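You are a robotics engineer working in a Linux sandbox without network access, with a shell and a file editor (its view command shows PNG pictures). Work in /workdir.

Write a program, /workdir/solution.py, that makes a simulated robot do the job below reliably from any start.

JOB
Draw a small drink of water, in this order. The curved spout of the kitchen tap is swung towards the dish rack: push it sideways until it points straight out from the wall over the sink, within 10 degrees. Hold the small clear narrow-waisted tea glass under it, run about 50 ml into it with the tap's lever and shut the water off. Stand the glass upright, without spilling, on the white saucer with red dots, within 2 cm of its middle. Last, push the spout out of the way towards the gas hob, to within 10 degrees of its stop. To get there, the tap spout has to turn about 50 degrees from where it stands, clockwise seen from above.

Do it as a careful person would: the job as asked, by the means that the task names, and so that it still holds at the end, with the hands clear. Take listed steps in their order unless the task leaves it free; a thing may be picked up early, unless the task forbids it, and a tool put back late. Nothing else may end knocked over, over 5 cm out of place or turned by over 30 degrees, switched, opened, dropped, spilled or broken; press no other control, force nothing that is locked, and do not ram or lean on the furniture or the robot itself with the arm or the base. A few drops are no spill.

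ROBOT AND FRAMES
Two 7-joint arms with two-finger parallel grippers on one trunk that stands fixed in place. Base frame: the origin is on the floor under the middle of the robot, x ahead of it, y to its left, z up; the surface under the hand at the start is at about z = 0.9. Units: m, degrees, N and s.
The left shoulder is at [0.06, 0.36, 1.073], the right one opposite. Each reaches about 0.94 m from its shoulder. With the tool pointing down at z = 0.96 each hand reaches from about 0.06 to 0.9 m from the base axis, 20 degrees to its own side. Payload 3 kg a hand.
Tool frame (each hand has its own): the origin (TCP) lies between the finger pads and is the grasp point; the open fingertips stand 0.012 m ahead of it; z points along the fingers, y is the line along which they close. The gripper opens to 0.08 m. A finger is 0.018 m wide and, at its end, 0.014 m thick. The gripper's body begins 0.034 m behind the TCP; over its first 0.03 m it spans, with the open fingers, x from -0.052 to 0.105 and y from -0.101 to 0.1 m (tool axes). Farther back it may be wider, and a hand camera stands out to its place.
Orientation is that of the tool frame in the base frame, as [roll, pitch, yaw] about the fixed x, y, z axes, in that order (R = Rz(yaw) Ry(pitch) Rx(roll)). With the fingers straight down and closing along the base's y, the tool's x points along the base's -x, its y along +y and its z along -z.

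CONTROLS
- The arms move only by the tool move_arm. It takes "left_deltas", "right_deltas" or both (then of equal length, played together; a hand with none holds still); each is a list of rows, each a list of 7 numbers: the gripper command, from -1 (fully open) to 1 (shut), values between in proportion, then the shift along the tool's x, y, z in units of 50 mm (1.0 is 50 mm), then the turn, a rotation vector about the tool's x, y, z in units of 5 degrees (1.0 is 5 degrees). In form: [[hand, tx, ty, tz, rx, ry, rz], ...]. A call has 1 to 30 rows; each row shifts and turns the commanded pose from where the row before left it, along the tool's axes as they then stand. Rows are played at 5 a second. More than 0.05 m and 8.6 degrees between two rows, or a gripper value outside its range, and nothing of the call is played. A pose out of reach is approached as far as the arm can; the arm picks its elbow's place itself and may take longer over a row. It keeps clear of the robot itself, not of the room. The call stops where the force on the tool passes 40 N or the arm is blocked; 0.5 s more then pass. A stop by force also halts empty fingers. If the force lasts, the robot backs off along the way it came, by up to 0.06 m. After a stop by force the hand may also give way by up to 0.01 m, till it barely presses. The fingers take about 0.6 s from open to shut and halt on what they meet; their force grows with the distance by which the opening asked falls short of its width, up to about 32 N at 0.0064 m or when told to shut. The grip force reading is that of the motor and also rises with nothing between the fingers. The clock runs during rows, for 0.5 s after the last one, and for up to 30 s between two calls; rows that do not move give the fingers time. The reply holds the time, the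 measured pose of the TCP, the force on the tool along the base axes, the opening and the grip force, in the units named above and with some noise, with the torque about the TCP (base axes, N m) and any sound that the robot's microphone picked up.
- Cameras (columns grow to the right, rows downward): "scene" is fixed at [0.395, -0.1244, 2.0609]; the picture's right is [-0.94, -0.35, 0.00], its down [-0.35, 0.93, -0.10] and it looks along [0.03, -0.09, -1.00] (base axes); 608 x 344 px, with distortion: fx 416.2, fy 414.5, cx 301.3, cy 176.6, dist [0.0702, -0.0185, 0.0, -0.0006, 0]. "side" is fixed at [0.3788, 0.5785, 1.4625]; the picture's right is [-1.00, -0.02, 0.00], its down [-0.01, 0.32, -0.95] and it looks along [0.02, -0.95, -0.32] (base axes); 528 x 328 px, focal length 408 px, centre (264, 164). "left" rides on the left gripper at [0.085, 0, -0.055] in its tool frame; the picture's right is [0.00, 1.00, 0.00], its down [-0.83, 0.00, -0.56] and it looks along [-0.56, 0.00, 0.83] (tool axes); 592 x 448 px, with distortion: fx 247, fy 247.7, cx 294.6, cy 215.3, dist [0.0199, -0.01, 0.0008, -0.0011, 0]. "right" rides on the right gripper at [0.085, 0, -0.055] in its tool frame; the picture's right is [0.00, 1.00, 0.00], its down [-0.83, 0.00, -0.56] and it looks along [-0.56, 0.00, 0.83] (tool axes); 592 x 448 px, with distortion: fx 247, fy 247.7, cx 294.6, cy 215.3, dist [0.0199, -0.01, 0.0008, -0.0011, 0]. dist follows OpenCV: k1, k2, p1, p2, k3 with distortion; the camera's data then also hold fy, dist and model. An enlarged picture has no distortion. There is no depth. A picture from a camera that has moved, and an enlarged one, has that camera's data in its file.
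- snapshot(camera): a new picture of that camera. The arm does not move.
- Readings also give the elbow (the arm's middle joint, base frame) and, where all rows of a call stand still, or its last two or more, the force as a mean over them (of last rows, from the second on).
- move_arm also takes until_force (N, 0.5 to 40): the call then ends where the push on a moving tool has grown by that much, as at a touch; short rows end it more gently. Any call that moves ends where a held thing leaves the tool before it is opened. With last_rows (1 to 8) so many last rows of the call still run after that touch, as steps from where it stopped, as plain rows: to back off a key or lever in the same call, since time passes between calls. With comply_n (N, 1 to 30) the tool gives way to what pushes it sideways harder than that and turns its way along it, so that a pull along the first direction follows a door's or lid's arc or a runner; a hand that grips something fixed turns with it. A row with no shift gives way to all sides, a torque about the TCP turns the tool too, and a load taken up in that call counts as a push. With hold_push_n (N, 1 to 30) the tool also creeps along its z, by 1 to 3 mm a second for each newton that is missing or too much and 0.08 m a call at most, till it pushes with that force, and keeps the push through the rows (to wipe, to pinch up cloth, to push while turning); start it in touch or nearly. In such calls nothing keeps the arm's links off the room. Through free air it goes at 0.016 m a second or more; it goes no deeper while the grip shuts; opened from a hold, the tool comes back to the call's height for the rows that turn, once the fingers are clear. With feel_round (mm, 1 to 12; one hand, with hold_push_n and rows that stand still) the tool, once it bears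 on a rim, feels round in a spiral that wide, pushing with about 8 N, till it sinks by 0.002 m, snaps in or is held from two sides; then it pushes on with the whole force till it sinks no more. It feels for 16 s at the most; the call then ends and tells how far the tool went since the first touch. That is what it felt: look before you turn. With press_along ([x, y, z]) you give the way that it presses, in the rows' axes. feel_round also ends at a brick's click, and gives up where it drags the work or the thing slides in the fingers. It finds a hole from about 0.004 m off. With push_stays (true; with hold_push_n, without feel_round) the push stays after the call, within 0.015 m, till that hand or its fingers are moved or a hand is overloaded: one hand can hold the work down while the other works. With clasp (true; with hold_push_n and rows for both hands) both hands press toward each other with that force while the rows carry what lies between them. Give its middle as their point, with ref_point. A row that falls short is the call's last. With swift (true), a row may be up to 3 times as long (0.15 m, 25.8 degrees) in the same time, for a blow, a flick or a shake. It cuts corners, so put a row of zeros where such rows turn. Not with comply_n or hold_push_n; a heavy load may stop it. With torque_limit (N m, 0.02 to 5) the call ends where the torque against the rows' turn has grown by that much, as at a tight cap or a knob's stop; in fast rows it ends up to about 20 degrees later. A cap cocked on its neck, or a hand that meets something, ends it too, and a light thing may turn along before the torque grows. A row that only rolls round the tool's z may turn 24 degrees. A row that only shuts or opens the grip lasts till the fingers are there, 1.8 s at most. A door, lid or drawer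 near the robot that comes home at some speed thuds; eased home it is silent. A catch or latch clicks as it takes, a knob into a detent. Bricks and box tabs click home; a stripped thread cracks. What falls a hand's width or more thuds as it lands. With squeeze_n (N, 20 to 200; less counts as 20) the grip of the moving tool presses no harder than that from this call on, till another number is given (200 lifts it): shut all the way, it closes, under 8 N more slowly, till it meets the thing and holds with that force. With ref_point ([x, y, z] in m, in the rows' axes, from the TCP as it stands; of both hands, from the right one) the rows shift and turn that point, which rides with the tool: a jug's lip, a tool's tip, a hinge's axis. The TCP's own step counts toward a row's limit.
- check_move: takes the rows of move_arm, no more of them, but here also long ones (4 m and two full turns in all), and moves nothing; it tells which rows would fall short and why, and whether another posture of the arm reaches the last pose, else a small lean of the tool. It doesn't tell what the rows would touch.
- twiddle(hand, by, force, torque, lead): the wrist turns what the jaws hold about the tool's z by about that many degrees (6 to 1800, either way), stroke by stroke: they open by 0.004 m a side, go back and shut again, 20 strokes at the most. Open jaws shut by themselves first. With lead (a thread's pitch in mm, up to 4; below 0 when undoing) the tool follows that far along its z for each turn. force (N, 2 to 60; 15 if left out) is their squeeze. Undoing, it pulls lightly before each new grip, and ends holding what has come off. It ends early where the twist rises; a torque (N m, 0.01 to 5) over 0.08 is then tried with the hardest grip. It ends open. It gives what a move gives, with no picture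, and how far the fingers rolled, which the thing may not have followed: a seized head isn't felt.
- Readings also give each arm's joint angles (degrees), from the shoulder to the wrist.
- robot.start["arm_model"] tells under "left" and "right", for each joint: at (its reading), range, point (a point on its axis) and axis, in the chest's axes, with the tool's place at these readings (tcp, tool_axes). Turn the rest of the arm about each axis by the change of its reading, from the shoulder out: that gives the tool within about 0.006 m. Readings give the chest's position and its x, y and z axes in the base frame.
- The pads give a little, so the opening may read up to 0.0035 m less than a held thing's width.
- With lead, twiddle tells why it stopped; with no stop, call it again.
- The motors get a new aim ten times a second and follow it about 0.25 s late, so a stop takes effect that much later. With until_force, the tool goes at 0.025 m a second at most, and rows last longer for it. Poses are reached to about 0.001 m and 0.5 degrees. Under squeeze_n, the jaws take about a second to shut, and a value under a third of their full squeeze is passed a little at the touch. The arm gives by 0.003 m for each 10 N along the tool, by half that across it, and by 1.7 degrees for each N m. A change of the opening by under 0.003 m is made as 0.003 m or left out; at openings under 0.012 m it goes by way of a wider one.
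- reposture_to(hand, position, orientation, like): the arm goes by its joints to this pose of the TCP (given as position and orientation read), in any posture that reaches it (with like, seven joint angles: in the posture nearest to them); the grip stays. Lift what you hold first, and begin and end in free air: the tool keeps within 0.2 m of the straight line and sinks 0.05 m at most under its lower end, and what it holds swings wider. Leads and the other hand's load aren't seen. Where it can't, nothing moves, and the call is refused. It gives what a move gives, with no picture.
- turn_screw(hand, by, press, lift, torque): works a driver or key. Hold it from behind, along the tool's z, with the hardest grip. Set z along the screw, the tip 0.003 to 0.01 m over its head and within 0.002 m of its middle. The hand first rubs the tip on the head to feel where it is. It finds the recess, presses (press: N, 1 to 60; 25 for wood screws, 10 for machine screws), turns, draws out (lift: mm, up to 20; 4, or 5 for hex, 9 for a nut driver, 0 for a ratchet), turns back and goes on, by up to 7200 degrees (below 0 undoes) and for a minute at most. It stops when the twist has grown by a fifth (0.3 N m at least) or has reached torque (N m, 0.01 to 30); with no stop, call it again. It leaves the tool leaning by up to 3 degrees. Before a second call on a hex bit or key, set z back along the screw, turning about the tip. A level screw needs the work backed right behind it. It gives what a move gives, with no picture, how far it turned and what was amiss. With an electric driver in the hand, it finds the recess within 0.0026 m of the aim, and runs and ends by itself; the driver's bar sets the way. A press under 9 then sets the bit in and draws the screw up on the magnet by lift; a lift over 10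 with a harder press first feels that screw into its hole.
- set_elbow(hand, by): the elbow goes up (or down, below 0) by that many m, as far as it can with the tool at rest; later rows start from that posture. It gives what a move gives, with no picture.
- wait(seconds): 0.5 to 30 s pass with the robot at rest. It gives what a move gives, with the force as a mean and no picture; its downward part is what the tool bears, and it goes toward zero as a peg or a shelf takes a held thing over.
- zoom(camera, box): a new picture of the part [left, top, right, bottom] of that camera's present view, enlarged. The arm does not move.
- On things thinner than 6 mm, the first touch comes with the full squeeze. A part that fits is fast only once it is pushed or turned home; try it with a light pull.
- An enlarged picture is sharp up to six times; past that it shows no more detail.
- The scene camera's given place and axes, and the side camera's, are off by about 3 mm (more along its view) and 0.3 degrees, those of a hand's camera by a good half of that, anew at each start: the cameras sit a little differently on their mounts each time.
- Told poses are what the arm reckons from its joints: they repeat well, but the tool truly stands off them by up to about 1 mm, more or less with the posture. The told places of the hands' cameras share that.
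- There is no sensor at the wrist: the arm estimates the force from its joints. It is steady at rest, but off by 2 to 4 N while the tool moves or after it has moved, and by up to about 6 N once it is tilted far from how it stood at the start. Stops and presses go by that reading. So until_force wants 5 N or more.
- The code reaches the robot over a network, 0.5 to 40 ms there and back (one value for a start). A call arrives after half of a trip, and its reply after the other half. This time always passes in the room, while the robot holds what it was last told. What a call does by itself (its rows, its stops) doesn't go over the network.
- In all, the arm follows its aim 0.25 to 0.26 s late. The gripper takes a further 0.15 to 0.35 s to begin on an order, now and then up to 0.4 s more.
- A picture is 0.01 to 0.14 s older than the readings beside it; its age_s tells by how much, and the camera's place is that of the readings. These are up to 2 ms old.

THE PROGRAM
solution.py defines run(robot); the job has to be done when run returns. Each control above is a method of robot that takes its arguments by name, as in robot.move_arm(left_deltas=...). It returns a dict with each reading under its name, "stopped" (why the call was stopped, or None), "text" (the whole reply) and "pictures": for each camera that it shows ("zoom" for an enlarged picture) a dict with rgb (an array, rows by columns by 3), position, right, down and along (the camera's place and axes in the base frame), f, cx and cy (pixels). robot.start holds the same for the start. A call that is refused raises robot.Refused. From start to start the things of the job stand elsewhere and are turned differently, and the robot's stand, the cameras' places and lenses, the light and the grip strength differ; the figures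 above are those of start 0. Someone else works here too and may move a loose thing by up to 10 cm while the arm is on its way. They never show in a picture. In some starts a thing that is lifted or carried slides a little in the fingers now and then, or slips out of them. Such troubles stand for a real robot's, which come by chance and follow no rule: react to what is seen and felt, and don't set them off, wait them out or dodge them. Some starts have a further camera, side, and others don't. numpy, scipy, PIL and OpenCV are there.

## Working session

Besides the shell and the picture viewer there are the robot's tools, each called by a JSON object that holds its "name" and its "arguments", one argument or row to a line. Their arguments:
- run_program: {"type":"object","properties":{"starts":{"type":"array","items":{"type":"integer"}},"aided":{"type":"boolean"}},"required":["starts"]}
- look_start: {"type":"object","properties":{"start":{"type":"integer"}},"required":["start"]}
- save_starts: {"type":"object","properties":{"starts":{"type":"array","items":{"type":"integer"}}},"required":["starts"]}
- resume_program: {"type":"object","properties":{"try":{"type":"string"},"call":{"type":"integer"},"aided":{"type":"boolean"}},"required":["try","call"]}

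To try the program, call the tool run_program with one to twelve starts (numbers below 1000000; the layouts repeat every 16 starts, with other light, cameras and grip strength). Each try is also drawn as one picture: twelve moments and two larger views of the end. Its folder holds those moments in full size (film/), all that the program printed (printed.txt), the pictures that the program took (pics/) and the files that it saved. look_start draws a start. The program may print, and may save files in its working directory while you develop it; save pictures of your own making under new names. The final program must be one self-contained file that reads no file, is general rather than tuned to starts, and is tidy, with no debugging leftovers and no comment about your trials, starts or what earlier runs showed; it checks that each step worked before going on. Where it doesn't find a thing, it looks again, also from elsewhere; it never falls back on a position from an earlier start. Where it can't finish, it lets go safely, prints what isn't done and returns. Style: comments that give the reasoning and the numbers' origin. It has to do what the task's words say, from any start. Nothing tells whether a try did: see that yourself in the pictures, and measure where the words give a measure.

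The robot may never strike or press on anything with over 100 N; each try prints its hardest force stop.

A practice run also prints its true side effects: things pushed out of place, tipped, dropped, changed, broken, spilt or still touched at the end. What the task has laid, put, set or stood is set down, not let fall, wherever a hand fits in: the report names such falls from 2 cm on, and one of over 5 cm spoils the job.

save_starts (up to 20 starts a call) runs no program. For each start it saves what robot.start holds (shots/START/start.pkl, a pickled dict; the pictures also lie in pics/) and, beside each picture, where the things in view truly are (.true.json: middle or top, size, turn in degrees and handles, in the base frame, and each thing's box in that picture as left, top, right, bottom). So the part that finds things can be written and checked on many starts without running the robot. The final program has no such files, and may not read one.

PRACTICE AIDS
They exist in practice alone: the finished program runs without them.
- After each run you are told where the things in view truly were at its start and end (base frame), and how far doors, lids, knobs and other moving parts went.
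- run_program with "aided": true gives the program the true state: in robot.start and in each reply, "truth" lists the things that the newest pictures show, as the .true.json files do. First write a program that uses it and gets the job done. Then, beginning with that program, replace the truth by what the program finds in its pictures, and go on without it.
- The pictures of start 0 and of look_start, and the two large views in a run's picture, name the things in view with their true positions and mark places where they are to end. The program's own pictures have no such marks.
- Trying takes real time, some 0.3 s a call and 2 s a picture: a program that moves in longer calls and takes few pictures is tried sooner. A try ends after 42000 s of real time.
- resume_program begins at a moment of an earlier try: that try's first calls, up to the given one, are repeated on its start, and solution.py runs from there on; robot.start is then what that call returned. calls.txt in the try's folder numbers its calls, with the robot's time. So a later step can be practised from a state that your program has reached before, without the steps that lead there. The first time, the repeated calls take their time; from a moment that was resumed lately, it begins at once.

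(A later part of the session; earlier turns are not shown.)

{"name": "run_program", "arguments": {
  "starts": [0],
  "aided": true
}}

```text
start 0: the program crashed; ended at 100 s after 78 calls; force stops 0; side effects: tea glass is still touched; picture: runs/015_start0/film.png
truly, at the start (base frame, m): tap spout middle [0.638, -0.173, 1.117], turned to 50.0 degrees (shut -35.0, open 50.0); tea glass middle [0.407, -0.568, 0.943], turned 173.0 degrees; tea saucer middle [0.288, -0.326, 0.908], turned -161.0 degrees; glass wall cupboard door middle [0.478, -0.321, 1.754], turned to 0.0 degrees (shut 0.0, open 92.0); serving spoon middle [0.53, -0.521, 1.005], turned 119.0 degrees; silk posy in foam middle [0.69, 0.16, 1.026], turned -90.0 degrees; lace pot middle [0.69, 0.158, 0.963], turned -90.0 degrees
truly, at the end (base frame, m): tap spout middle [0.604, -0.101, 1.117], turned to 0.4 degrees (shut -35.0, open 50.0); tea glass middle [0.519, -0.103, 0.983], turned -103.0 degrees; tea saucer middle [0.288, -0.326, 0.908], turned -161.0 degrees; kitchen tap lever middle [0.644, -0.17, 0.967], turned to -0.0 degrees (shut 0.0, open 48.0); soap pump middle [0.7, -0.255, 1.06], slid to -0.0 (shut 0.0, open 0.014); washing-up liquid dispenser middle [0.715, -0.255, 0.968], turned -90.0 degrees; sink caddy middle [0.715, -0.3, 0.927], turned -90.0 degrees; jar of pepper paste middle [0.58, -0.4, 0.95], turned -94.0 degrees; dish sponge middle [0.715, -0.345, 0.921]; silk posy in foam middle [0.69, 0.16, 1.026], turned -90.0 degrees; lace pot middle [0.69, 0.158, 0.963], turned -90.0 degrees; serving spoon middle [0.53, -0.521, 1.005], turned 119.0 degrees; serving spoon middle [0.574, -0.524, 1.009], turned 34.0 degrees; cutlery cup middle [0.55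, -0.535, 0.967], turned -90.0 degrees; serving spoon middle [0.552, -0.556, 1.003], turned -82.0 degrees; blue dish cloth middle [0.324, 0.217, 0.916], its own corners [[0.237, 0.247, 0.901], [0.285, 0.147, 0.902], [0.404, 0.129, 0.901], [0.364, 0.329, 0.924]], 51% lying open
truly, parts that move: tap spout turns from -35 (shut) to 50 (open) degrees: 50 at the start, 0.4 to 50 on the way, 0.4 at the end; glass wall cupboard door turns from 0 (shut) to 92 (open) degrees: 0 at the start, 0 to 0 on the way, 0 at the end; back left hob knob turns from 0 (shut) to 160 (open) degrees: 0 at the start, 0 to 0 on the way, 0 at the end; front left hob knob turns from 0 (shut) to 160 (open) degrees: 0 at the start, 0 to 0 on the way, 0 at the end; front right hob knob turns from 0 (shut) to 160 (open) degrees: 0 at the start, 0 to 0 on the way, 0 at the end; back right hob knob turns from 0 (shut) to 160 (open) degrees: 0 at the start, 0 to 0 on the way, 0 at the end; kitchen tap lever turns from 0 (shut) to 48 (open) degrees: -0 at the start, -0 to 4.4 on the way, -0 at the end; soap pump slides from 0 (shut) to 14 (open) mm: -0 at the start, -0 to -0 on the way, -0 at the end
6, 1.0209] F [-0.8, 3.2, 1.5] w 0.0401 0.1 q [-64, -10, 78, 135, 65, 34, -30] dq 2.4 ([0.519, -0.103, 0.983], 1)  
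#50 77.7 move r [0.594, -0.2005, 1.0209] F [-0.1, 2.3, 1.8] w 0.0401 0.0 q [-64, -10, 78, 135, 64, 35, -30]  ([0.519, -0.103, 0.983], 1)  
#51 80.3 move r [0.6148, -0.1727, 0.9719] F [-1.8, 0.0, 0.4] w 0.0401 0.0 q [-47, 16, 66, 135, 34, 12, -12]  ([0.519, -0.103, 0.983], 1)  
#52 81.6 move r [0.6148, -0.1732, 0.9719] F [-2.3, -2.1, 0.3] w 0.0136 32.1 q [-47, 16, 66, 135, 34, 12, -12]  ([0.519, -0.103, 0.983], 1)  
#53 82.6 move r [0.6156, -0.1732, 0.9775] F [0.1, -1.8, -0.8] w 0.0136 31.8 q [-45, 14, 63, 133, 32, 20, -7]  ([0.519, -0.103, 0.983], 1)  
   rising_level (np.float64(0.0195), 4.4) score None
   rising_level (np.float64(0.0255), 4.3) score None
   rising_level (np.float64(0.0295), 4.3) score None
   rising_level (np.float64(0.034), 4.3) score None
   rising_level (np.float64(0.038), 4.3) score None
   rising_level (np.float64(0.044), 4.3) score None
   rising_level (np.float64(0.047), 4.3) score None
   rising_level (np.float64(0.0515), 4.3) score None
#71 93.0 move r [0.6149, -0.1732, 0.9719] F [0.1, -1.2, 3.2] w 0.0136 31.9 q [-47, 16, 67, 136, 36, 10, -13]  ([0.519, -0.103, 0.983], 0)  
== shut_water
#72 93.7 move r [0.6149, -0.1732, 0.9719] F [0.6, -1.0, 4.5] w 0.0136 32.2 q [-47, 17, 67, 136, 36, 10, -14]  ([0.519, -0.103, 0.983], 0)  
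   rising_level (None, -0.0) score None
#77 97.8 move r [0.6146, -0.1731, 0.9705] F [-0.5, 0.1, 1.7] w 0.0398 0.1 q [-47, 17, 67, 136, 36, 10, -14]  ([0.519, -0.103, 0.983], 0)  
#78 99.5 move r [0.5935, -0.2012, 1.0186] F [-1.0, -0.6, -0.5] w 0.0398 0.0 q [-93, 8, 109, 139, 43, 20, -18]  ([0.519, -0.103, 0.983], 0)  
== pass_to_right
Traceback (most recent call last):
  File "solution.py", line 1012, in run
    job.pass_to_right()
    ~~~~~~~~~~~~~~~~~^^
  File "solution.py", line 1062, in g
    print('==',n); return f(self,*a,**k)
                          ~^^^^^^^^^^^^^
  File "solution.py", line 943, in pass_to_right
    self.saucer = self.survey(find_saucer, DOTS_Z, "the saucer")
                  ~~~~~~~~~~~^^^^^^^^^^^^^^^^^^^^^^^^^^^^^^^^^^^
  File "solution.py", line 724, in survey
    raise Failed(f"{name} is not to be seen")
<run_path>.Failed: the saucer is not to be seen
```

```bash
cd /workdir; cat $(ls -d runs/* | tail -1)/printed.txt | cut -c1-260
```

```text
== find_kitchen
   find_sink [ 0.4645 -0.128 ] score None
   find_yaw -0.25000000000254374 score None
   find_spout (np.float64(49.125), None) score None
   find_spout (np.float64(49.625), None) score None
== park_left
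#1 1.9 repo l [0.4516, 0.0853, 1.2852] F [0.1, -0.2, -2.1] w 0.0799 0.0 q [23, -11, 4, 100, 16, 96, -2] dq 1.0 ([0.407, -0.568, 0.943], 0)  
#2 3.5 repo l [0.4209, 0.1113, 1.2378] F [-1.4, -1.1, 2.0] w 0.0799 0.1 q [14, -20, 6, 118, 33, 91, -40] dq 0.4 ([0.407, -0.568, 0.943], 0)  
#3 5.1 repo l [0.3973, 0.1377, 1.1913] F [-0.3, -0.6, -1.7] w 0.0799 0.1 q [4, -28, 7, 135, 49, 86, -78] dq 0.6 ([0.407, -0.568, 0.943], 0)  
#4 6.8 repo l [0.3813, 0.1714, 1.1398] F [-2.3, 0.6, -0.2] w 0.0799 0.1 q [-4, -37, 7, 153, 65, 81, -116] dq 0.6 ([0.407, -0.568, 0.943], 0)  
#5 7.5 move l [0.3813, 0.1712, 1.1397] F [-2.0, 0.6, 0.4] w 0.0799 0.1 q [-4, -37, 7, 153, 65, 81, -116]  ([0.407, -0.568, 0.943], 0)  
== swing_spout
#6 8.9 move r [0.3414, -0.345, 1.3783] F [-0.5, -0.7, -0.7] w 0.05 0.1 q [1, -39, 1, 108, 1, 111, 2]  ([0.407, -0.568, 0.943], 0)  
#7 11.1 repo r [0.3551, -0.347, 1.2697] F [-1.1, -0.3, 0.8] w 0.05 0.1 q [18, -56, -19, 138, 9, 84, -19] dq 0.6 ([0.407, -0.568, 0.943], 0)  
#8 12.7 repo r [0.3367, -0.2595, 1.1447] F [-0.5, -0.4, 1.7] w 0.05 0.2 q [34, -73, -38, 168, 18, 56, -41] dq 1.0 ([0.407, -0.568, 0.943], 0)  
#9 14.6 repo r [0.5581, -0.2656, 1.1472] F [-1.7, -2.1, -0.1] w 0.05 0.0 q [51, -32, -41, 147, 36, 21, -72] dq 0.3 ([0.407, -0.568, 0.943], 0)  
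#10 15.3 move r [0.5565, -0.2648, 1.1473] F [0.0, -2.1, 0.3] w 0.05 0.0 q [50, -32, -40, 147, 36, 21, -72]  ([0.407, -0.568, 0.943], 0)  
   find_spout (np.float64(49.625), 50.0) score None
#12 18.6 move r [0.5871, -0.2294, 1.1098] F [-2.9, -1.4, 0.2] w 0.05 0.1 q [68, -25, -52, 143, 47, 14, -81]  ([0.407, -0.568, 0.943], 0)  
#13 23.8 move r [0.5286, -0.0989, 1.1093] F [-1.6, 1.4, 1.8] w 0.05 0.1 q [-32, -31, 71, 146, 53, -1, -15]  ([0.407, -0.568, 0.943], 0)  
#14 25.6 move r [0.4738, -0.1079, 1.1528] F [-0.9, -0.9, 1.8] w 0.05 0.1 q [-20, -48, 59, 152, 55, 14, -13]  ([0.407, -0.568, 0.943], 0)  
   find_spout (np.float64(-0.375), 0.4) score None
== pick_glass
#16 27.5 repo r [0.4569, -0.3396, 1.1769] F [-1.7, 0.1, -1.1] w 0.05 0.0 q [-37, -56, 35, 150, 33, 54, -31] dq 1.7 ([0.407, -0.568, 0.943], 0)  
#17 29.2 repo r [0.2481, -0.4977, 1.1903] F [-0.3, -0.2, -0.5] w 0.05 0.0 q [-49, -62, 8, 148, 7, 93, -45] dq 2.6 ([0.407, -0.568, 0.943], 0)  
#18 29.9 move r [0.2485, -0.4987, 1.1897] F [0.3, 0.0, -0.3] w 0.05 0.0 q [-49, -61, 8, 148, 7, 93, -45]  ([0.407, -0.568, 0.943], 0)  
   find_rim (array([ 0.4051, -0.5644,  0.986 ]), 'err', array([-1.9,  3.6,  0.5])) score 0.48337957
#20 33.5 repo r [0.334, -0.5097, 1.1365] F [-1.0, 1.6, 1.1] w 0.05 0.0 q [-88, -61, 35, 148, 43, 95, -65] dq 0.8 ([0.407, -0.568, 0.943], 0)  
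  MOVED yoghurt tub [0.38, -0.852, 1.006] [0.38, -0.852, 0.972]
  MOVED yoghurt tub [0.38, -0.852, 0.972] [0.38, -0.852, 0.938]
#21 35.0 repo r [0.4052, -0.5643, 1.0453] F [-1.2, -0.9, -0.8] w 0.05 0.1 q [-105, -65, 61, 148, 63, 81, -78] dq 1.4 ([0.407, -0.568, 0.943], 0)  
  MOVED yoghurt tub [0.38, -0.852, 0.938] [0.38, -0.852, 1.006]
  MOVED yoghurt tub [0.38, -0.852, 1.006] [0.38, -0.852, 0.972]
  MOVED yoghurt tub [0.38, -0.852, 0.972] [0.38, -0.852, 0.938]
#22 35.7 move r [0.4052, -0.5646, 1.0448] F [-1.1, -0.3, -0.3] w 0.05 0.1 q [-105, -66, 61, 148, 63, 81, -78]  ([0.407, -0.568, 0.943], 0)  
  MOVED yoghurt tub [0.38, -0.852, 0.938] [0.38, -0.852, 1.006]
  MOVED yoghurt tub [0.38, -0.852, 1.006] [0.38, -0.852, 0.972]
  MOVED yoghurt tub [0.38, -0.852, 0.972] [0.38, -0.852, 0.938]
#23 37.0 move r [0.4051, -0.5645, 1.0448] F [-0.8, 0.0, -0.4] w 0.0799 0.0 q [-105, -66, 61, 148, 63, 81, -78]  ([0.407, -0.568, 0.943], 0)  
  MOVED yoghurt tub [0.38, -0.852, 0.938] [0.38, -0.852, 1.006]
  MOVED yoghurt tub [0.38, -0.852, 1.006] [0.38, -0.852, 0.972]
  MOVED yoghurt tub [0.38, -0.852, 0.972] [0.38, -0.852, 0.938]
   find_rim (array([ 0.4069, -0.5656,  0.986 ]), 'err', array([-0.1,  2.4,  0.5])) score 0.60409915
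   fit_rim ((array([ 0.4107, -0.5655,  0.9815]), 'err', array([ 3.7,  2.5, -4. ])), 'tilt 0.6', 0) score 0.875
  MOVED yoghurt tub [0.38, -0.852, 0.938] [0.38, -0.852, 1.006]
  MOVED yoghurt tub [0.38, -0.852, 1.006] [0.38, -0.852, 0.972]
  MOVED yoghurt tub [0.38, -0.852, 0.972] [0.38, -0.852, 0.938]
#25 39.6 move r [0.4102, -0.5657, 1.0026] F [-1.1, -1.4, -1.7] w 0.0799 0.1 q [-105, -64, 67, 150, 68, 76, -79]  ([0.407, -0.568, 0.943], 0)  
  MOVED yoghurt tub [0.38, -0.852, 0.938] [0.38, -0.852, 1.006]
  MOVED yoghurt tub [0.38, -0.852, 1.006] [0.38, -0.852, 0.972]
  MOVED yoghurt tub [0.38, -0.852, 0.972] [0.38, -0.852, 0.938]
   find_rim (array([ 0.4115, -0.5657,  0.9815]), 'err', array([ 4.5,  2.3, -4. ])) score 0.7870727
   fit_rim ((array([ 0.4102, -0.5656,  0.9823]), 'err', array([ 3.2,  2.4, -3.2])), 'tilt 0.1', 0) score 0.8541666666666666
  MOVED yoghurt tub [0.38, -0.852, 0.938] [0.38, -0.852, 0.972]
  MOVED yoghurt tub [0.38, -0.852, 0.972] [0.38, -0.852, 1.006]
  MOVED yoghurt tub [0.38, -0.852, 1.006] [0.38, -0.852, 0.938]
#27 41.6 move r [0.41, -0.5658, 0.9711] F [-0.5, 0.0, 1.0] w 0.0799 0.0 q [-106, -63, 72, 152, 72, 72, -81]  ([0.407, -0.568, 0.943], 0)  
  MOVED yoghurt tub [0.38, -0.852, 0.938] [0.38, -0.852, 0.972]
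  MOVED yoghurt tub [0.38, -0.852, 0.972] [0.38, -0.852, 1.006]
  MOVED yoghurt tub [0.38, -0.852, 1.006] [0.38, -0.852, 0.938]
   find_rim (array([ 0.411 , -0.5658,  0.9823]), 'err', array([ 4. ,  2.2, -3.2])) score 0.7905965
   fit_rim ((array([ 0.4095, -0.5659,  0.9827]), 'err', array([ 2.5,  2.1, -2.8])), 'tilt 0.2', 0) score 0.8541666666666666
  MOVED yoghurt tub [0.38, -0.852, 0.938] [0.38, -0.852, 0.972]
  MOVED yoghurt tub [0.38, -0.852, 0.972] [0.38, -0.852, 1.006]
  MOVED yoghurt tub [0.38, -0.852, 1.006] [0.38, -0.852, 0.938]
#29 43.8 move r [0.41, -0.5658, 0.9712] F [-0.7, -0.2, 1.0] w 0.0473 31.9 q [-106, -63, 72, 152, 72, 72, -81]  ([0.407, -0.566, 0.944], 2)  
  MOVED yoghurt tub [0.38, -0.852, 0.938] [0.38, -0.852, 1.006]
  MOVED yoghurt tub [0.38, -0.852, 1.006] [0.38, -0.852, 0.972]
  MOVED yoghurt tub [0.38, -0.852, 0.972] [0.38, -0.852, 0.938]
#30 45.7 move r [0.4093, -0.5655, 1.0209] F [-1.2, 1.9, -2.1] w 0.0473 32.2 q [-105, -64, 65, 149, 66, 78, -79]  ([0.406, -0.566, 0.994], 2)  
  MOVED yoghurt tub [0.38, -0.852, 0.938] [0.38, -0.852, 1.006]
  MOVED yoghurt tub [0.38, -0.852, 1.006] [0.38, -0.852, 0.972]
  MOVED yoghurt tub [0.38, -0.852, 0.972] [0.38, -0.852, 0.938]
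   find_rim (array([ 0.4106, -0.5628,  1.0324]), 'err', array([ 4.6,  3.2, -4.1])) score 0.6720775
   fit_rim ((array([ 0.4089, -0.5626,  1.0328]), 'err', array([ 2.9,  3.4, -3.7])), 'tilt 2.0', 2) score 0.7708333333333334
== pass_to_left
#32 51.9 move r [0.4109, -0.1492, 1.0225] F [-0.3, -1.3, -2.6] w 0.0473 31.6 q [-53, -71, 66, 144, 69, 92, -106]  ([0.41, -0.152, 0.995], 0)  
   find_rim (array([ 0.4082, -0.1486,  1.0345]), 'err', array([-1.8,  3.4, -3. ])) score 0.77010715
   fit_rim ((array([ 0.4087, -0.1492,  1.0346]), 'err', array([-1.3,  2.8, -2.9])), 'tilt 0.4', 0) score 0.9375
#34 52.8 move r [0.4109, -0.1492, 1.0223] F [-0.4, -0.9, -2.1] w 0.0473 31.8 q [-53, -72, 66, 144, 69, 92, -105]  ([0.41, -0.153, 0.995], 0)  
#35 53.7 move l [0.3814, 0.1712, 1.1398] F [-1.0, 0.1, -1.3] w 0.0799 0.3 q [-4, -37, 7, 153, 65, 81, -116]  ([0.41, -0.153, 0.995], 0)  
#36 55.6 repo l [0.4191, -0.0505, 1.0176] F [-0.7, 1.0, -0.6] w 0.0799 0.0 q [13, 3, 21, 141, 107, 64, -145] dq 0.1 ([0.41, -0.153, 0.995], 0)  
#37 56.4 move l [0.4192, -0.0506, 1.0175] F [-0.5, 0.9, -0.8] w 0.0799 0.1 q [13, 3, 21, 141, 107, 64, -145]  ([0.41, -0.152, 0.995], 0)  
   find_rim (array([ 0.4087, -0.1492,  1.0342]), 'err', array([-1.3,  2.8, -3.3])) score 0.7995013
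   fit_rim ((array([ 0.4088, -0.1494,  1.0342]), 'err', array([-1.2,  2.6, -3.3])), 'tilt 0.1', 0) score 0.9166666666666666
#39 59.8 move l [0.4083, -0.1498, 0.9979] F [-1.7, 2.4, -2.5] w 0.0799 0.1 q [20, 14, 26, 130, 115, 54, -149]  ([0.41, -0.152, 0.995], 0)  
#40 61.3 move l [0.4101, -0.1492, 0.9975] F [1.6, -1.2, -1.2] w 0.0384 31.6 q [20, 14, 26, 130, 115, 54, -149]  ([0.409, -0.152, 0.995], 1)  
#41 62.7 move r [0.4114, -0.1488, 1.022] F [-1.3, -1.2, -1.0] w 0.0799 0.1 q [-53, -72, 66, 144, 69, 92, -105]  ([0.407, -0.152, 0.995], 1)  
#42 64.4 move r [0.4108, -0.1491, 1.0819] F [-2.3, -0.5, -0.3] w 0.0799 0.1 q [-54, -71, 59, 139, 63, 98, -104]  ([0.407, -0.152, 0.995], 1)  
   find_rim (array([ 0.4061, -0.1492,  1.0342]), 'err', array([-0.9,  2.8, -3.3])) score 0.7843795
   fit_rim ((array([ 0.4061, -0.148 ,  1.0332]), 'err', array([-0.9,  4. , -4.3])), 'tilt 0.8', 1) score 0.8958333333333334
#44 66.2 move r [0.3807, -0.2793, 1.1027] F [-0.1, 1.3, -2.0] w 0.0799 0.0 q [-58, -69, 47, 148, 50, 98, -118]  ([0.407, -0.152, 0.995], 1)  
== fill_glass
#45 70.4 move l [0.52, -0.1004, 0.9858] F [-1.2, 0.8, -1.5] w 0.0384 31.8 q [15, 23, 19, 119, 101, 60, -144]  ([0.519, -0.103, 0.983], 1)  
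#46 71.9 move r [0.381, -0.2791, 1.1026] F [-0.3, 1.5, -1.0] w 0.0401 0.0 q [-58, -69, 47, 147, 50, 98, -118]  ([0.519, -0.103, 0.983], 1)  
#47 73.8 repo r [0.4276, -0.2668, 1.0984] F [-2.8, -2.6, 1.6] w 0.0401 0.0 q [-47, -67, 53, 150, 48, 73, -82] dq 4.0 ([0.519, -0.103, 0.983], 1)  
#48 75.5 repo r [0.5219, -0.239, 1.0388] F [-3.0, -1.8, 2.5] w 0.0401 0.1 q [-52, -35, 62, 143, 52, 50, -54] dq 3.2 ([0.519, -0.103, 0.983], 1)  
#49 76.9 repo r [0.5942, -0.2006, 1.0209] F [-0.8, 3.2, 1.5] w 0.0401 0.1 q [-64, -10, 78, 135, 65, 34, -30] dq 2.4 ([0.519, -0.103, 0.983], 1)  
#50 77.7 move r [0.594, -0.2005, 1.0209] F [-0.1, 2.3, 1.8] w 0.0401 0.0 q [-64, -10, 78, 135, 64, 35, -30]  ([0.519, -0.103, 0.983], 1)  
#51 80.3 move r [0.6148, -0.1727, 0.9719] F [-1.8, 0.0, 0.4] w 0.0401 0.0 q [-47, 16, 66, 135, 34, 12, -12]  ([0.519, -0.103, 0.983], 1)  
#52 81.6 move r [0.6148, -0.1732, 0.9719] F [-2.3, -2.1, 0.3] w 0.0136 32.1 q [-47, 16, 66, 135, 34, 12, -12]  ([0.519, -0.103, 0.983], 1)  
#53 82.6 move r [0.6156, -0.1732, 0.9775] F [0.1, -1.8, -0.8] w 0.0136 31.8 q [-45, 14, 63, 133, 32, 20, -7]  ([0.519, -0.103, 0.983], 1)  
   rising_level (np.float64(0.0195), 4.4) score None
   rising_level (np.float64(0.0255), 4.3) score None
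   rising_level (np.float64(0.0295), 4.3) score None
   rising_level (np.float64(0.034), 4.3) score None
   rising_level (np.float64(0.038), 4.3) score None
   rising_level (np.float64(0.044), 4.3) score None
   rising_level (np.float64(0.047), 4.3) score None
   rising_level (np.float64(0.0515), 4.3) score None
#71 93.0 move r [0.6149, -0.1732, 0.9719] F [0.1, -1.2, 3.2] w 0.0136 31.9 q [-47, 16, 67, 136, 36, 10, -13]  ([0.519, -0.103, 0.983], 0)  
== shut_water
#72 93.7 move r [0.6149, -0.1732, 0.9719] F [0.6, -1.0, 4.5] w 0.0136 32.2 q [-47, 17, 67, 136, 36, 10, -14]  ([0.519, -0.103, 0.983], 0)  
   rising_level (None, -0.0) score None
#77 97.8 move r [0.6146, -0.1731, 0.9705] F [-0.5, 0.1, 1.7] w 0.0398 0.1 q [-47, 17, 67, 136, 36, 10, -14]  ([0.519, -0.103, 0.983], 0)  
#78 99.5 move r [0.5935, -0.2012, 1.0186] F [-1.0, -0.6, -0.5] w 0.0398 0.0 q [-93, 8, 109, 139, 43, 20, -18]  ([0.519, -0.103, 0.983], 0)  
== pass_to_right
Traceback (most recent call last):
  File "solution.py", line 1012, in run
    job.pass_to_right()
    ~~~~~~~~~~~~~~~~~^^
  File "solution.py", line 1062, in g
    print('==',n); return f(self,*a,**k)
                          ~^^^^^^^^^^^^^
  File "solution.py", line 943, in pass_to_right
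    self.saucer = self.survey(find_saucer, DOTS_Z, "the saucer")
                  ~~~~~~~~~~~^^^^^^^^^^^^^^^^^^^^^^^^^^^^^^^^^^^
  File "solution.py", line 724, in survey
    raise Failed(f"{name} is not to be seen")
<run_path>.Failed: the saucer is not to be seen
```

```bash
cd /workdir && cat build.sh && wc -l src/*.py && cat src/a_head.py src/b_arm.py
```

```text
#!/bin/bash
cd /workdir; cat src/a_head.py src/b_arm.py src/d_sight.py src/c_motion.py src/e_job.py > solution.py
if [ "$1" != final ]; then cat src/dbg.py $1 >> solution.py; fi
   68 src/a_head.py
  177 src/b_arm.py
  177 src/c_motion.py
  236 src/d_sight.py
   48 src/dbg.py
  358 src/e_job.py
 1064 total
"""Draw 50 ml of water at the kitchen tap and serve it on the saucer.

The tap's lever is on the right, beyond the left arm's reach, and so are the glass and the saucer.
So the right hand swings the spout, fetches the glass by its rim and passes it to the left hand,
which holds it by the waist under the spout while the right works the lever. Then the right takes
it back, stands it on the saucer and swings the spout away.

Everything is found with the hand cameras. Lengths are in m and angles in degrees.
"""
import cv2
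import numpy as np
from scipy.optimize import least_squares
from scipy.spatial.transform import Rotation
from scipy.stats import theilslopes

UP = np.array([0.0, 0.0, 1.0])
OPEN = 0.08

# The kitchen's fittings, measured in pictures. Its frame has the origin on the floor under the
# spout's pivot, x towards the wall and y towards the hob. Where it lies is found anew each time.
COUNTER_Z, FRONT_X = 0.9, -0.5
SINK_XY, SINK_R, SINK_Z = np.array([-0.2355, -0.029]), 0.183, 0.891  # its visible, rounded edge
FURNITURE = np.array([  # boxes: x from, x to, y from, y to, z from, z to
    [-2.00, -0.50, -2.000, -0.385, 0.000, 0.900],    # side counter
    [0.070, 0.500, -2.000, 2.000, 0.000, 3.000],     # back wall
    [-0.26, 0.100, -2.000, -0.084, 1.385, 3.000],    # wall cupboard, with handles
    [-2.00, 0.100, -2.000, -0.640, 1.385, 3.000],    # side cupboards
    [-2.00, 0.100, -2.000, -0.800, 0.900, 1.385],    # side shelf
    [-0.22, 0.060, -0.800, -0.370, 0.900, 1.025],    # dish rack
    [-0.20, -0.08, -0.530, -0.390, 0.900, 1.110],    # its spoons
    [-0.41, -0.25, -0.830, -0.670, 0.900, 1.020],    # bowls
    [-0.75, -0.50, -0.850, -0.650, 0.900, 1.030],    # tall glasses
    [-0.165, -0.075, -0.345, -0.255, 0.900, 1.000],  # jar
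    [-0.03, 0.060, -0.300, -0.100, 0.900, 0.955],    # caddy
    [-0.03, 0.045, -0.185, -0.125, 0.900, 1.075],    # soap pump
    [-0.07, 0.050, 0.200, 0.320, 0.900, 1.150],      # flower pot
    [-0.47, -0.29, 0.220, 0.440, 0.900, 0.955],      # cloth
    [-0.50, 0.050, 0.440, 2.000, 0.900, 0.980],      # hob
    [-0.50, 0.050, 0.520, 2.000, 0.900, 1.150],      # its pots
    [-0.25, 0.100, 0.520, 2.000, 1.150, 3.000],      # the open window sash above them
    [-0.50, 0.100, 0.780, 2.000, 1.150, 3.000],
])
WORKTOP = np.array([-0.60, -0.18, -0.65, -0.15, 0.900, 0.990])  # where glass and saucer may be
SLEEVE = np.array([(0.177, 1.065), (0.167, 1.125)])  # the spout's mint sleeve: reach and z of its ends
SLEEVE_R, OUTLET_REACH, OUTLET_Z = 0.014, 0.183, 1.047
SPOUT_STOP = -35                       # on the hob's side; 0 is straight out
LEVER_HINGE = (-0.012, -0.066, 0.960)  # the lever lifts about y
LEVER_GRIP = (-0.085, -0.073, 0.972)   # 14 mm in from its tip

# The glass's outline (heights over its foot, and radii): foot, belly, waist and gilt rim.
GLASS_HEIGHTS, GLASS_RADII = (0.0, 0.022, 0.050, 0.086), (0.0178, 0.0238, 0.0187, 0.0262)
WAIST_H, RIM_H, RIM_R, GLASS_WALL = GLASS_HEIGHTS[2], GLASS_HEIGHTS[3], GLASS_RADII[3], 0.002
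# Gauged by volume: the level starts 11 mm up, on the thick foot, and gains 0.92 mm a millilitre.
EMPTY_LEVEL, LEVEL_PER_ML, DRINK_ML = 0.011, 0.00092, 50
LEVELS = np.arange(0.008, 0.072, 0.0005)  # the heights at which the water is looked for
DOTS_R, DOTS_Z, SAUCER_R = 0.0412, 0.912, 0.05  # the saucer's ring of dots, and its edge


class Failed(Exception):
    """A step can't be done; the text says why."""


class NoWay(Failed):
    """No posture gets there clear of the room; nothing has moved."""


class Dropped(Failed):
    """The glass has left the hand."""


# ---------------------------------------------------------------- geometry

def turn(axis, degrees):
    return Rotation.from_rotvec(np.radians(degrees) * np.asarray(axis, float)).as_matrix()


def angle_between(a, b):
    return np.degrees(Rotation.from_matrix(a.T @ b).magnitude())


def blend(a, b, shares):
    """Poses on the straight way from pose a to pose b."""
    spin = Rotation.from_matrix(a[1].T @ b[1]).as_rotvec()
    return [(a[0] + s * (b[0] - a[0]), a[1] @ Rotation.from_rotvec(s * spin).as_matrix())
            for s in shares]


def backed(pose, distance):
    """The pose drawn back along the fingers."""
    return pose[0] - distance * pose[1][:, 2], pose[1]


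def raised(pose, height):
    return pose[0] + height * UP, pose[1]


class Kitchen:
    """The kitchen's frame in the base frame, and what stands in the arms' way."""

    def __init__(self, tap_xy, yaw):
        self.origin = np.array([*tap_xy, 0.0])
        self.axes = turn(UP, yaw)
        self.spout_angle = None

    def at(self, x, y, z):
        return self.origin + self.axes @ [x, y, z]

    def local(self, points):
        return (points - self.origin) @ self.axes

    def tool(self, heading, dip):
        """Tool axes with the fingers along a heading (0: to the wall, 90: to the hob), dipping
        below the level; they close level, and the camera is on the lower side."""
        return (self.axes @ turn(UP, heading) @ turn([0, 1, 0], dip - 90)
                @ np.diag([-1.0, 1.0, -1.0]))

    def on_spout(self, angle, reach, z):
        """A point in the spout's plane; angle 0 is straight out, the rack's side is positive."""
        a = np.radians(angle)
        return self.at(-reach * np.cos(a), -reach * np.sin(a), z)

    def tap_balls(self):
        """The tap as balls: column, half-round arch, sleeve and lever."""
        line = [(0.0, z) for z in np.arange(0.92, 1.11, 0.02)]
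        line += [(0.084 * (1 - np.cos(a)), 1.115 + 0.084 * np.sin(a)) for a in np.linspace(0, 3, 14)]
        line += [(0.170, 1.11), (0.174, 1.09), (0.177, 1.07), (0.180, 1.055)]
        points = [self.on_spout(self.spout_angle, *p) for p in line]
        points += [self.at(-0.012 - 0.088 * s, -0.066 - 0.008 * s, 0.96 + 0.014 * s)
                   for s in np.linspace(0, 1, 6)]
        return np.array(points), np.r_[[0.026] * 3, [0.013] * (len(line) - 7), [0.017] * 4, [0.007] * 6]

    def clearance(self, points, radii, working):
        """Free space round each ball (..., 3) to the furniture."""
        p = self.local(points)
        free = np.full(p.shape[:-1], np.inf)
        for box in FURNITURE if working else [*FURNITURE, WORKTOP]:
            outside = p - np.clip(p, box[::2], box[1::2])
            free = np.minimum(free, np.einsum("...i,...i", outside, outside))
        free = np.sqrt(free)
        # The counter is open over the sink and ends at its front edge.
        past_edge = np.maximum(SINK_R - np.linalg.norm(p[..., :2] - SINK_XY, axis=-1), FRONT_X - p[..., 0])
        free = np.minimum(free, np.hypot(np.maximum(past_edge, 0), np.maximum(p[..., 2] - COUNTER_Z, 0)))
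        return free - radii


def gaps(points, radii, others, other_radii):
    """Free space round each ball (..., M, 3) to the nearest of some other balls (..., K, 3)."""
    squares = ((points ** 2).sum(-1)[..., None] + (others ** 2).sum(-1)[..., None, :]
               - 2 * points @ np.swapaxes(others, -1, -2))
    return (np.sqrt(np.maximum(squares, 0)) - other_radii).min(-1) - radii


class Chain:
    """One arm's kinematics, from robot.start, for many postures at once (rows of q, radians)."""

    # The hand as balls (x, y, z, radius in the tool frame): the open fingers, the body
    # (0.2 wide, from 0.034 behind the TCP), the camera, the block opposite it and the last link.
    HAND = np.array([(0, y, z, 0.013) for y in (-0.047, 0.047) for z in (0.0, -0.02)]
                    + [(0, y, z, r) for y in np.linspace(-0.078, 0.078, 5)
                       for z, r in ((-0.056, 0.024), (-0.08, 0.028))]
                    + [(0.085, 0, -0.055, 0.025), (0.06, 0, -0.09, 0.02), (-0.037, 0, -0.058, 0.018)]
                    + [(0, 0, -0.125, 0.05)] + [(0, 0, z, 0.046) for z in (-0.16, -0.2, -0.24)])
    FINGERS = 4
    # Links, wrist first: 5 + 7 balls of wrist and forearm, 2 of the elbow, 9 from there down.
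    RADII = np.r_[HAND[:, 3], [0.05] * 5, [0.04] * 3, [0.06] * 4, [0.065] * 2, [0.06] * 4,
                  [0.065] * 2, [0.075] * 3]
    MOVING = len(RADII) - 5

    def __init__(self, start, side):
        model = start["arm_model"][side]
        chest, chest_axes = np.array(start["chest position"]), np.array(start["chest axes"])
        self.q0 = np.radians(model["at"])
        self.low, self.high = np.radians(model["range"]).T
        self.points = chest + np.array(model["point"]) @ chest_axes
        axes = np.array(model["axis"]) @ chest_axes
        self.axes = axes / np.linalg.norm(axes, axis=1, keepdims=True)
        self.cross = np.cross(np.eye(3), self.axes[:, None, :])
        self.tcp = chest + np.array(model["tcp"]) @ chest_axes
        self.tool = Rotation.from_matrix((np.array(model["tool_axes"]) @ chest_axes).T).as_matrix()

    def forward(self, q):
        """TCP, tool axes, and each joint's point and axis."""
        rot, shift = np.tile(np.eye(3), (len(q), 1, 1)), np.zeros((len(q), 3))
        points, axes = [], []
        for point, axis, cross, angle in zip(self.points, self.axes, self.cross, (q - self.q0).T):
            points.append(rot @ point + shift)
            axes.append(rot @ axis)
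            angle = angle[:, None, None]
            rot = rot @ (np.eye(3) + np.sin(angle) * cross + (1 - np.cos(angle)) * (cross @ cross))
            shift = points[-1] - rot @ point
        return rot @ self.tcp + shift, rot @ self.tool, np.stack(points, 1), np.stack(axes, 1)

    def step(self, q, place, rot):
        """The least joint motion towards a pose, which is how the robot follows rows too.
        Returns the new postures and the error before the step (0.3 m count as a radian)."""
        tcp, tool, points, axes = self.forward(q)
        error = np.c_[place - tcp, 0.3 * Rotation.from_matrix(rot @ tool.transpose(0, 2, 1)).as_rotvec()]
        jac_t = np.concatenate([np.cross(axes, tcp[:, None] - points), 0.3 * axes], 2)
        normal = jac_t.transpose(0, 2, 1) @ jac_t + 2e-5 * np.eye(6)
        change = (jac_t @ np.linalg.solve(normal, error[..., None]))[..., 0]
        change /= np.maximum(1, np.abs(change).max(1, keepdims=True) / 0.4)
        return np.clip(q + change, self.low, self.high), np.linalg.norm(error, axis=1)

    def postures(self, pose, near):
        """Postures that reach a pose: one near the given one, the others with the elbow all round."""
        rng = np.random.default_rng(0)
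        middle = (self.low + self.high) / 2
        q = np.vstack([near, near + rng.normal(0, 0.35, (40, 7)),
                       middle + (self.high - self.low) * rng.uniform(-0.35, 0.35, (80, 7))])
        for _ in range(25):
            q, error = self.step(q, *pose)
        q = q[error < 1e-3]
        return q[np.sort(np.unique(np.round(q / 0.15), axis=0, return_index=True)[1])]

    def follow(self, q, way):
        """The postures (steps, N, 7) through which rows along a way lead, and the worst miss."""
        trace, miss = [q], np.zeros(len(q))
        for a, b in zip(way, way[1:]):
            count = int(max(np.linalg.norm(b[0] - a[0]) / 0.02, angle_between(a[1], b[1]) / 4)) + 1
            for pose in blend(a, b, np.arange(1, count + 1) / count):
                for _ in range(3):
                    q, error = self.step(q, *pose)
                trace.append(q)
                miss = np.maximum(miss, error)
        return np.array(trace), miss

    def balls(self, q):
        """Ball middles that cover the arm; the links' sizes are those of this make of arm."""
        tcp, tool, points, axes = self.forward(q)
        shoulder, upper, elbow, wrist = (points[:, i] for i in (1, 2, 3, 4))
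        back = axes[:, 4] * np.sign((axes[:, 4] * (elbow - wrist)).sum(1, keepdims=True))
        links = [wrist + s * axes[:, 5] for s in (-0.04, 0, 0.04, 0.085)]
        links += [(wrist + tcp - 0.207 * tool[:, :, 2]) / 2]
        links += [wrist + 0.075 * axes[:, 5] + s * back for s in (0.07, 0.13, 0.19)]
        links += [wrist + s * back for s in (0.2, 0.26, 0.32, 0.38)]
        links += [elbow + s * axes[:, 3] for s in (-0.055, 0.055)]
        links += [shoulder + s * (upper - shoulder) for s in (1, 0.8, 0.55, 0.3)]
        links += [shoulder + s * axes[:, 1] for s in (-0.06, 0.06)]
        links += [shoulder - s * UP for s in (0.1, 0.2, 0.3)]
        hand = tcp[:, None] + self.HAND[:, :3] @ tool.transpose(0, 2, 1)
        return np.concatenate([hand, np.stack(links, 1)], 1)

    def margin(self, q):
        """Degrees to the nearest joint limit."""
        return np.degrees(np.minimum(q - self.low, self.high - q).min(-1))
```

```bash
cd /workdir && cat src/c_motion.py src/dbg.py
```

```text
# ---------------------------------------------------------------- moving

class Arm:
    """One arm: its readings, its rows, and the choice of postures that keep clear."""

    def __init__(self, body, side):
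        self.body, self.side = body, side
        self.chain = Chain(body.robot.start, side)
        self.opening = min(self.read("grip_width"), OPEN)
        self.aim = self.pose

    def read(self, name):
        return self.body.latest[f"{self.side}_{name}"]

    @property
    def pose(self):
        return (np.array(self.read("position"), float),
                Rotation.from_euler("xyz", self.read("orientation"), degrees=True).as_matrix())

    @property
    def q(self):
        return np.radians(self.read("joint angles"))

    def play(self, poses, **options):
        """One row to each pose. Rows count from the commanded pose, so that is tracked here."""
        grip = float(np.clip(1 - 2 * self.opening / OPEN, -1, 1))
        for first in range(0, len(poses), 30):
            rows = []
            for place, rot in poses[first:first + 30]:
                spin = Rotation.from_matrix(self.aim[1].T @ rot).as_rotvec()
                rows.append([grip, *(self.aim[1].T @ (place - self.aim[0]) / 0.05).tolist(),
                             *(np.degrees(spin) / 5).tolist()])
                self.aim = place, rot
            reply = self.body.call("move_arm", **{self.side + "_deltas": rows}, **options)
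            if reply["stopped"]:
                self.aim = self.pose
                return reply["stopped"]
        return None

    def glide(self, *way, speed=0.2, spin=35, **options):
        """Go straight from pose to pose, easing in and out of each leg; the top speeds are in
        m/s and degrees/s. Returns why the arm was stopped, or None."""
        poses, last = [], self.aim
        for pose in way:
            seconds = max(np.linalg.norm(pose[0] - last[0]) / speed, angle_between(last[1], pose[1]) / spin)
            count = int(seconds * np.pi / 2 * 5) + 1
            poses += blend(last, pose, (1 - np.cos(np.pi * np.arange(1, count + 1) / count)) / 2)
            last = pose
        return self.play(poses, **options)

    def move(self, *way, **options):
        """Glide through free air, and check that the tool got there."""
        stopped = self.glide(*way, **options)
        miss = np.linalg.norm(self.pose[0] - way[-1][0])
        if stopped or miss > 0.008 or angle_between(self.pose[1], way[-1][1]) > 3:
            self.aim = self.pose
            raise Failed(f"the {self.side} arm fell short ({stopped or 'out of reach'})")

    def grip(self, opening, **options):
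        self.opening = opening
        self.play([self.aim] * 2, **options)
        return self.read("grip_width")

    def clearance(self, q, work=None):
        """The least free space round the arm in each posture. At any work the fingers may touch
        things and the hand may go down among them. "spout" leaves out the tap, which turns along,
        and "handover" the other hand, which is met closer than the balls can tell."""
        chain, kitchen = self.chain, self.body.kitchen
        balls = chain.balls(q.reshape(-1, 7))
        part = slice(chain.FINGERS if work else 0, chain.MOVING)
        hand = slice(0, len(chain.HAND) + 5)
        other = self.body.right if self is self.body.left else self.body.left
        theirs = slice(hand.stop if work == "handover" else 0, None)
        free = [kitchen.clearance(balls[:, part], chain.RADII[part], bool(work)),
                gaps(balls[:, part], chain.RADII[part],
                     other.chain.balls(other.q[None])[0, theirs], chain.RADII[theirs]),
                gaps(balls[:, hand], chain.RADII[hand], balls[:, -9:], chain.RADII[-9:])]
        if work != "spout":
            free.append(gaps(balls[:, part], chain.RADII[part], *kitchen.tap_balls()))
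        return np.hstack(free).min(1).reshape(q.shape[:-1])

    def rate(self, q, way, work):
        """How good each posture is to follow a way from: its worst clearance, or its worst joint
        margin with 6 degrees worth 1 cm. More than 3 cm and 18 degrees count for little."""
        trace, miss = self.chain.follow(q, way)
        margin = self.chain.margin(trace).min(0) / 600
        worst = np.minimum(self.clearance(trace, work).min(0), margin)
        score = np.minimum(worst, 0.03) + 0.1 * np.minimum(margin, 0.06)
        return np.where((miss < 0.002) & (worst > 0.003), score, -1)

    def choose(self, ways, work="reach"):
        """The best of some ways that rows can follow from the present posture; None if none is."""
        scores = [self.rate(self.q[None], [self.aim, *way], work)[0] - 0.0002 * rank
                  for rank, way in enumerate(ways)]
        return ways[np.argmax(scores)] if max(scores) > 0 else None

    def route(self, goal):
        """Joint stations from here to a posture: straight if that is clear, else by a detour."""
        here = self.q
        # Ask for 2.5 cm, or for nearly as much room as the tighter end has.
        wanted = min(0.025, *(self.clearance(np.array([here, goal])) - 0.002))
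        shares = np.linspace(0, 1, 16)[:, None, None]

        def lack(via):
            legs = np.vstack([here + shares * (via - here), via + shares * (goal - via)])
            return np.maximum(wanted - self.clearance(legs), 0).sum(0)

        middle, spread = (here + goal) / 2, np.full(7, 0.4)
        if lack(middle[None])[0] == 0:
            return [goal]
        # Draw stations at random, and draw again round the best of them.
        rng, best, best_cost = np.random.default_rng(0), None, np.inf
        for attempt in range(8):
            via = np.clip(rng.normal(middle, spread, (50, 7)), self.chain.low + 0.1, self.chain.high - 0.1)
            short = lack(via)
            cost = np.linalg.norm(via - here, axis=1) + np.linalg.norm(via - goal, axis=1) + 30 * short
            clear_cost = np.where(short == 0, cost, np.inf)
            if clear_cost.min() < best_cost:
                best, best_cost = via[clear_cost.argmin()], clear_cost.min()
            if best is not None and attempt >= 2:
                return [best, goal]
            elite = via[np.argsort(cost)[:8]]
            middle, spread = elite.mean(0), elite.std(0) + 0.05
        return None

    def travel(self, ways, work="reach"):
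        """Go by the joints to the start of the best of some ways, in the posture from which rows
        follow it best, and return that way. Rows alone would let the elbow drift into the room."""
        options = []
        for rank, way in enumerate(ways):
            q = self.chain.postures(way[0], self.q)
            if len(q):
                score = self.rate(q, way, work)
                price = 0.003 * np.linalg.norm(q - self.q, axis=1) + 0.0002 * rank
                good = (score > 0) & (self.clearance(q) > 0.003)
                options += [(s, goal, way) for s, goal in zip((score - price)[good], q[good])]
        for _, goal, way in sorted(options, key=lambda option: -option[0])[:12]:
            stations = self.route(goal)
            if stations:
                for station in stations:
                    self.swing(station)
                self.move(way[0])
                return way
        raise NoWay(f"the {self.side} arm finds no clear way")

    def swing(self, goal):
        """A joint move, in stages of 45 degrees at most so that it stays on the checked line."""
        here = self.q
        count = int(np.abs(goal - here).max() / np.radians(45)) + 1
        for q in here + np.arange(1, count + 1)[:, None] / count * (goal - here):
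            place, rot = (part[0] for part in self.chain.forward(q[None])[:2])
            reply = self.body.call(
                "reposture_to", hand=self.side, position=place.tolist(), like=np.degrees(q).tolist(),
                orientation=Rotation.from_matrix(rot).as_euler("xyz", degrees=True).tolist())
            self.aim = self.pose
            if reply["stopped"]:
                raise Failed(f"the {self.side} arm was stopped ({reply['stopped']})")


class Body:
    """The robot with its newest readings."""

    def __init__(self, robot):
        self.robot, self.latest = robot, robot.start
        self.kitchen = None
        self.left, self.right = Arm(self, "left"), Arm(self, "right")

    def call(self, name, **arguments):
        reply = getattr(self.robot, name)(**arguments)
        if "left_position" in reply:
            self.latest = reply
        return reply

    def look(self, arm):
        return Picture(self.call("snapshot", camera=arm.side)["pictures"][arm.side])


np.set_printoptions(precision=4,suppress=True,linewidth=170)
_call=Body.call
TRUTH={}
def _logged(self,name,**a):
    r=_call(self,name,**a)
    self.n=getattr(self,'n',0)+1
    if self.n==1:
        for t in self.robot.start.get('truth',[]): TRUTH[t['name']]=t
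    for t in r.get('truth',[]):
        o=TRUTH.get(t['name'])
        if o and t['name'] not in('tea glass','tap spout','kitchen tap lever','serving spoon') and np.linalg.norm(np.array(o['centre'])-t['centre'])>0.004: print('  MOVED',t['name'],o['centre'],t['centre'])
        TRUTH[t['name']]=t
    if name in('move_arm','reposture_to'):
        h=a.get('hand') or ('left' if 'left_deltas' in a else 'right')
        extra=[l for l in r['text'].split('\n') if l and not l.startswith(('left_','right_','chest','t:','stops so','left joints','right joints','stopped'))]
        g=[t for t in r.get('truth',[]) if t['name']=='tea glass']
        print('#%d'%self.n,r['t'],name[:4],h[0],r[h+'_position'],'F',r[h+'_ft_force'],'w',r[h+'_grip_width'],r[h+'_finger_force'],'q',[round(x) for x in r[h+'_joint angles']],('dq %.1f'%np.abs(np.array(a['like'])-r[h+'_joint angles']).max()) if 'like' in a else '',(g[0]['centre'],g[0]['tilt']) if g else '',r['stopped'] or '',extra or '')
    return r
Body.call=_logged
def tr(name):
    for k,t in TRUTH.items():
        if name in k: return t
    return {}
def _wrap(name,show):
    f=globals()[name]
    def g(*a,**k):
        r=f(*a,**k); print('  ',name,show(r,a),'score',getattr(g,'score',None)); return r
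    globals()[name]=g
def _e(v,name,dz=0):
    if v is None: return None
    t=tr(name)
    return (np.round(v,4),'err',np.round((v-t['centre']-[0,0,dz])*1000,1)) if t else np.round(v,4)
_wrap('find_rim',lambda r,a:_e(r,'tea glass',0.0425))
_wrap('fit_rim',lambda r,a:r and (_e(r[0],'tea glass',0.0425),'tilt %.1f'%np.degrees(np.arccos(r[1][2])),tr('tea glass').get('tilt')))
_wrap('find_saucer',lambda r,a:_e(r,'saucer',-0.008))
_wrap('find_spout',lambda r,a:(r,tr('spout').get('now')))
_wrap('rising_level',lambda r,a:(r and round(r,4),tr('lever').get('now')))
_wrap('find_sink',lambda r,a:r)
_wrap('find_yaw',lambda r,a:r)
for _n in ('find_kitchen','park_left','swing_spout','pick_glass','pass_to_left','fill_glass','pass_to_right','serve','set_down','shut_water'):
    def _mk(n):
        f=getattr(Job,n)
        def g(self,*a,**k):
            print('==',n); return f(self,*a,**k)
        setattr(Job,n,g)
    _mk(_n)
```

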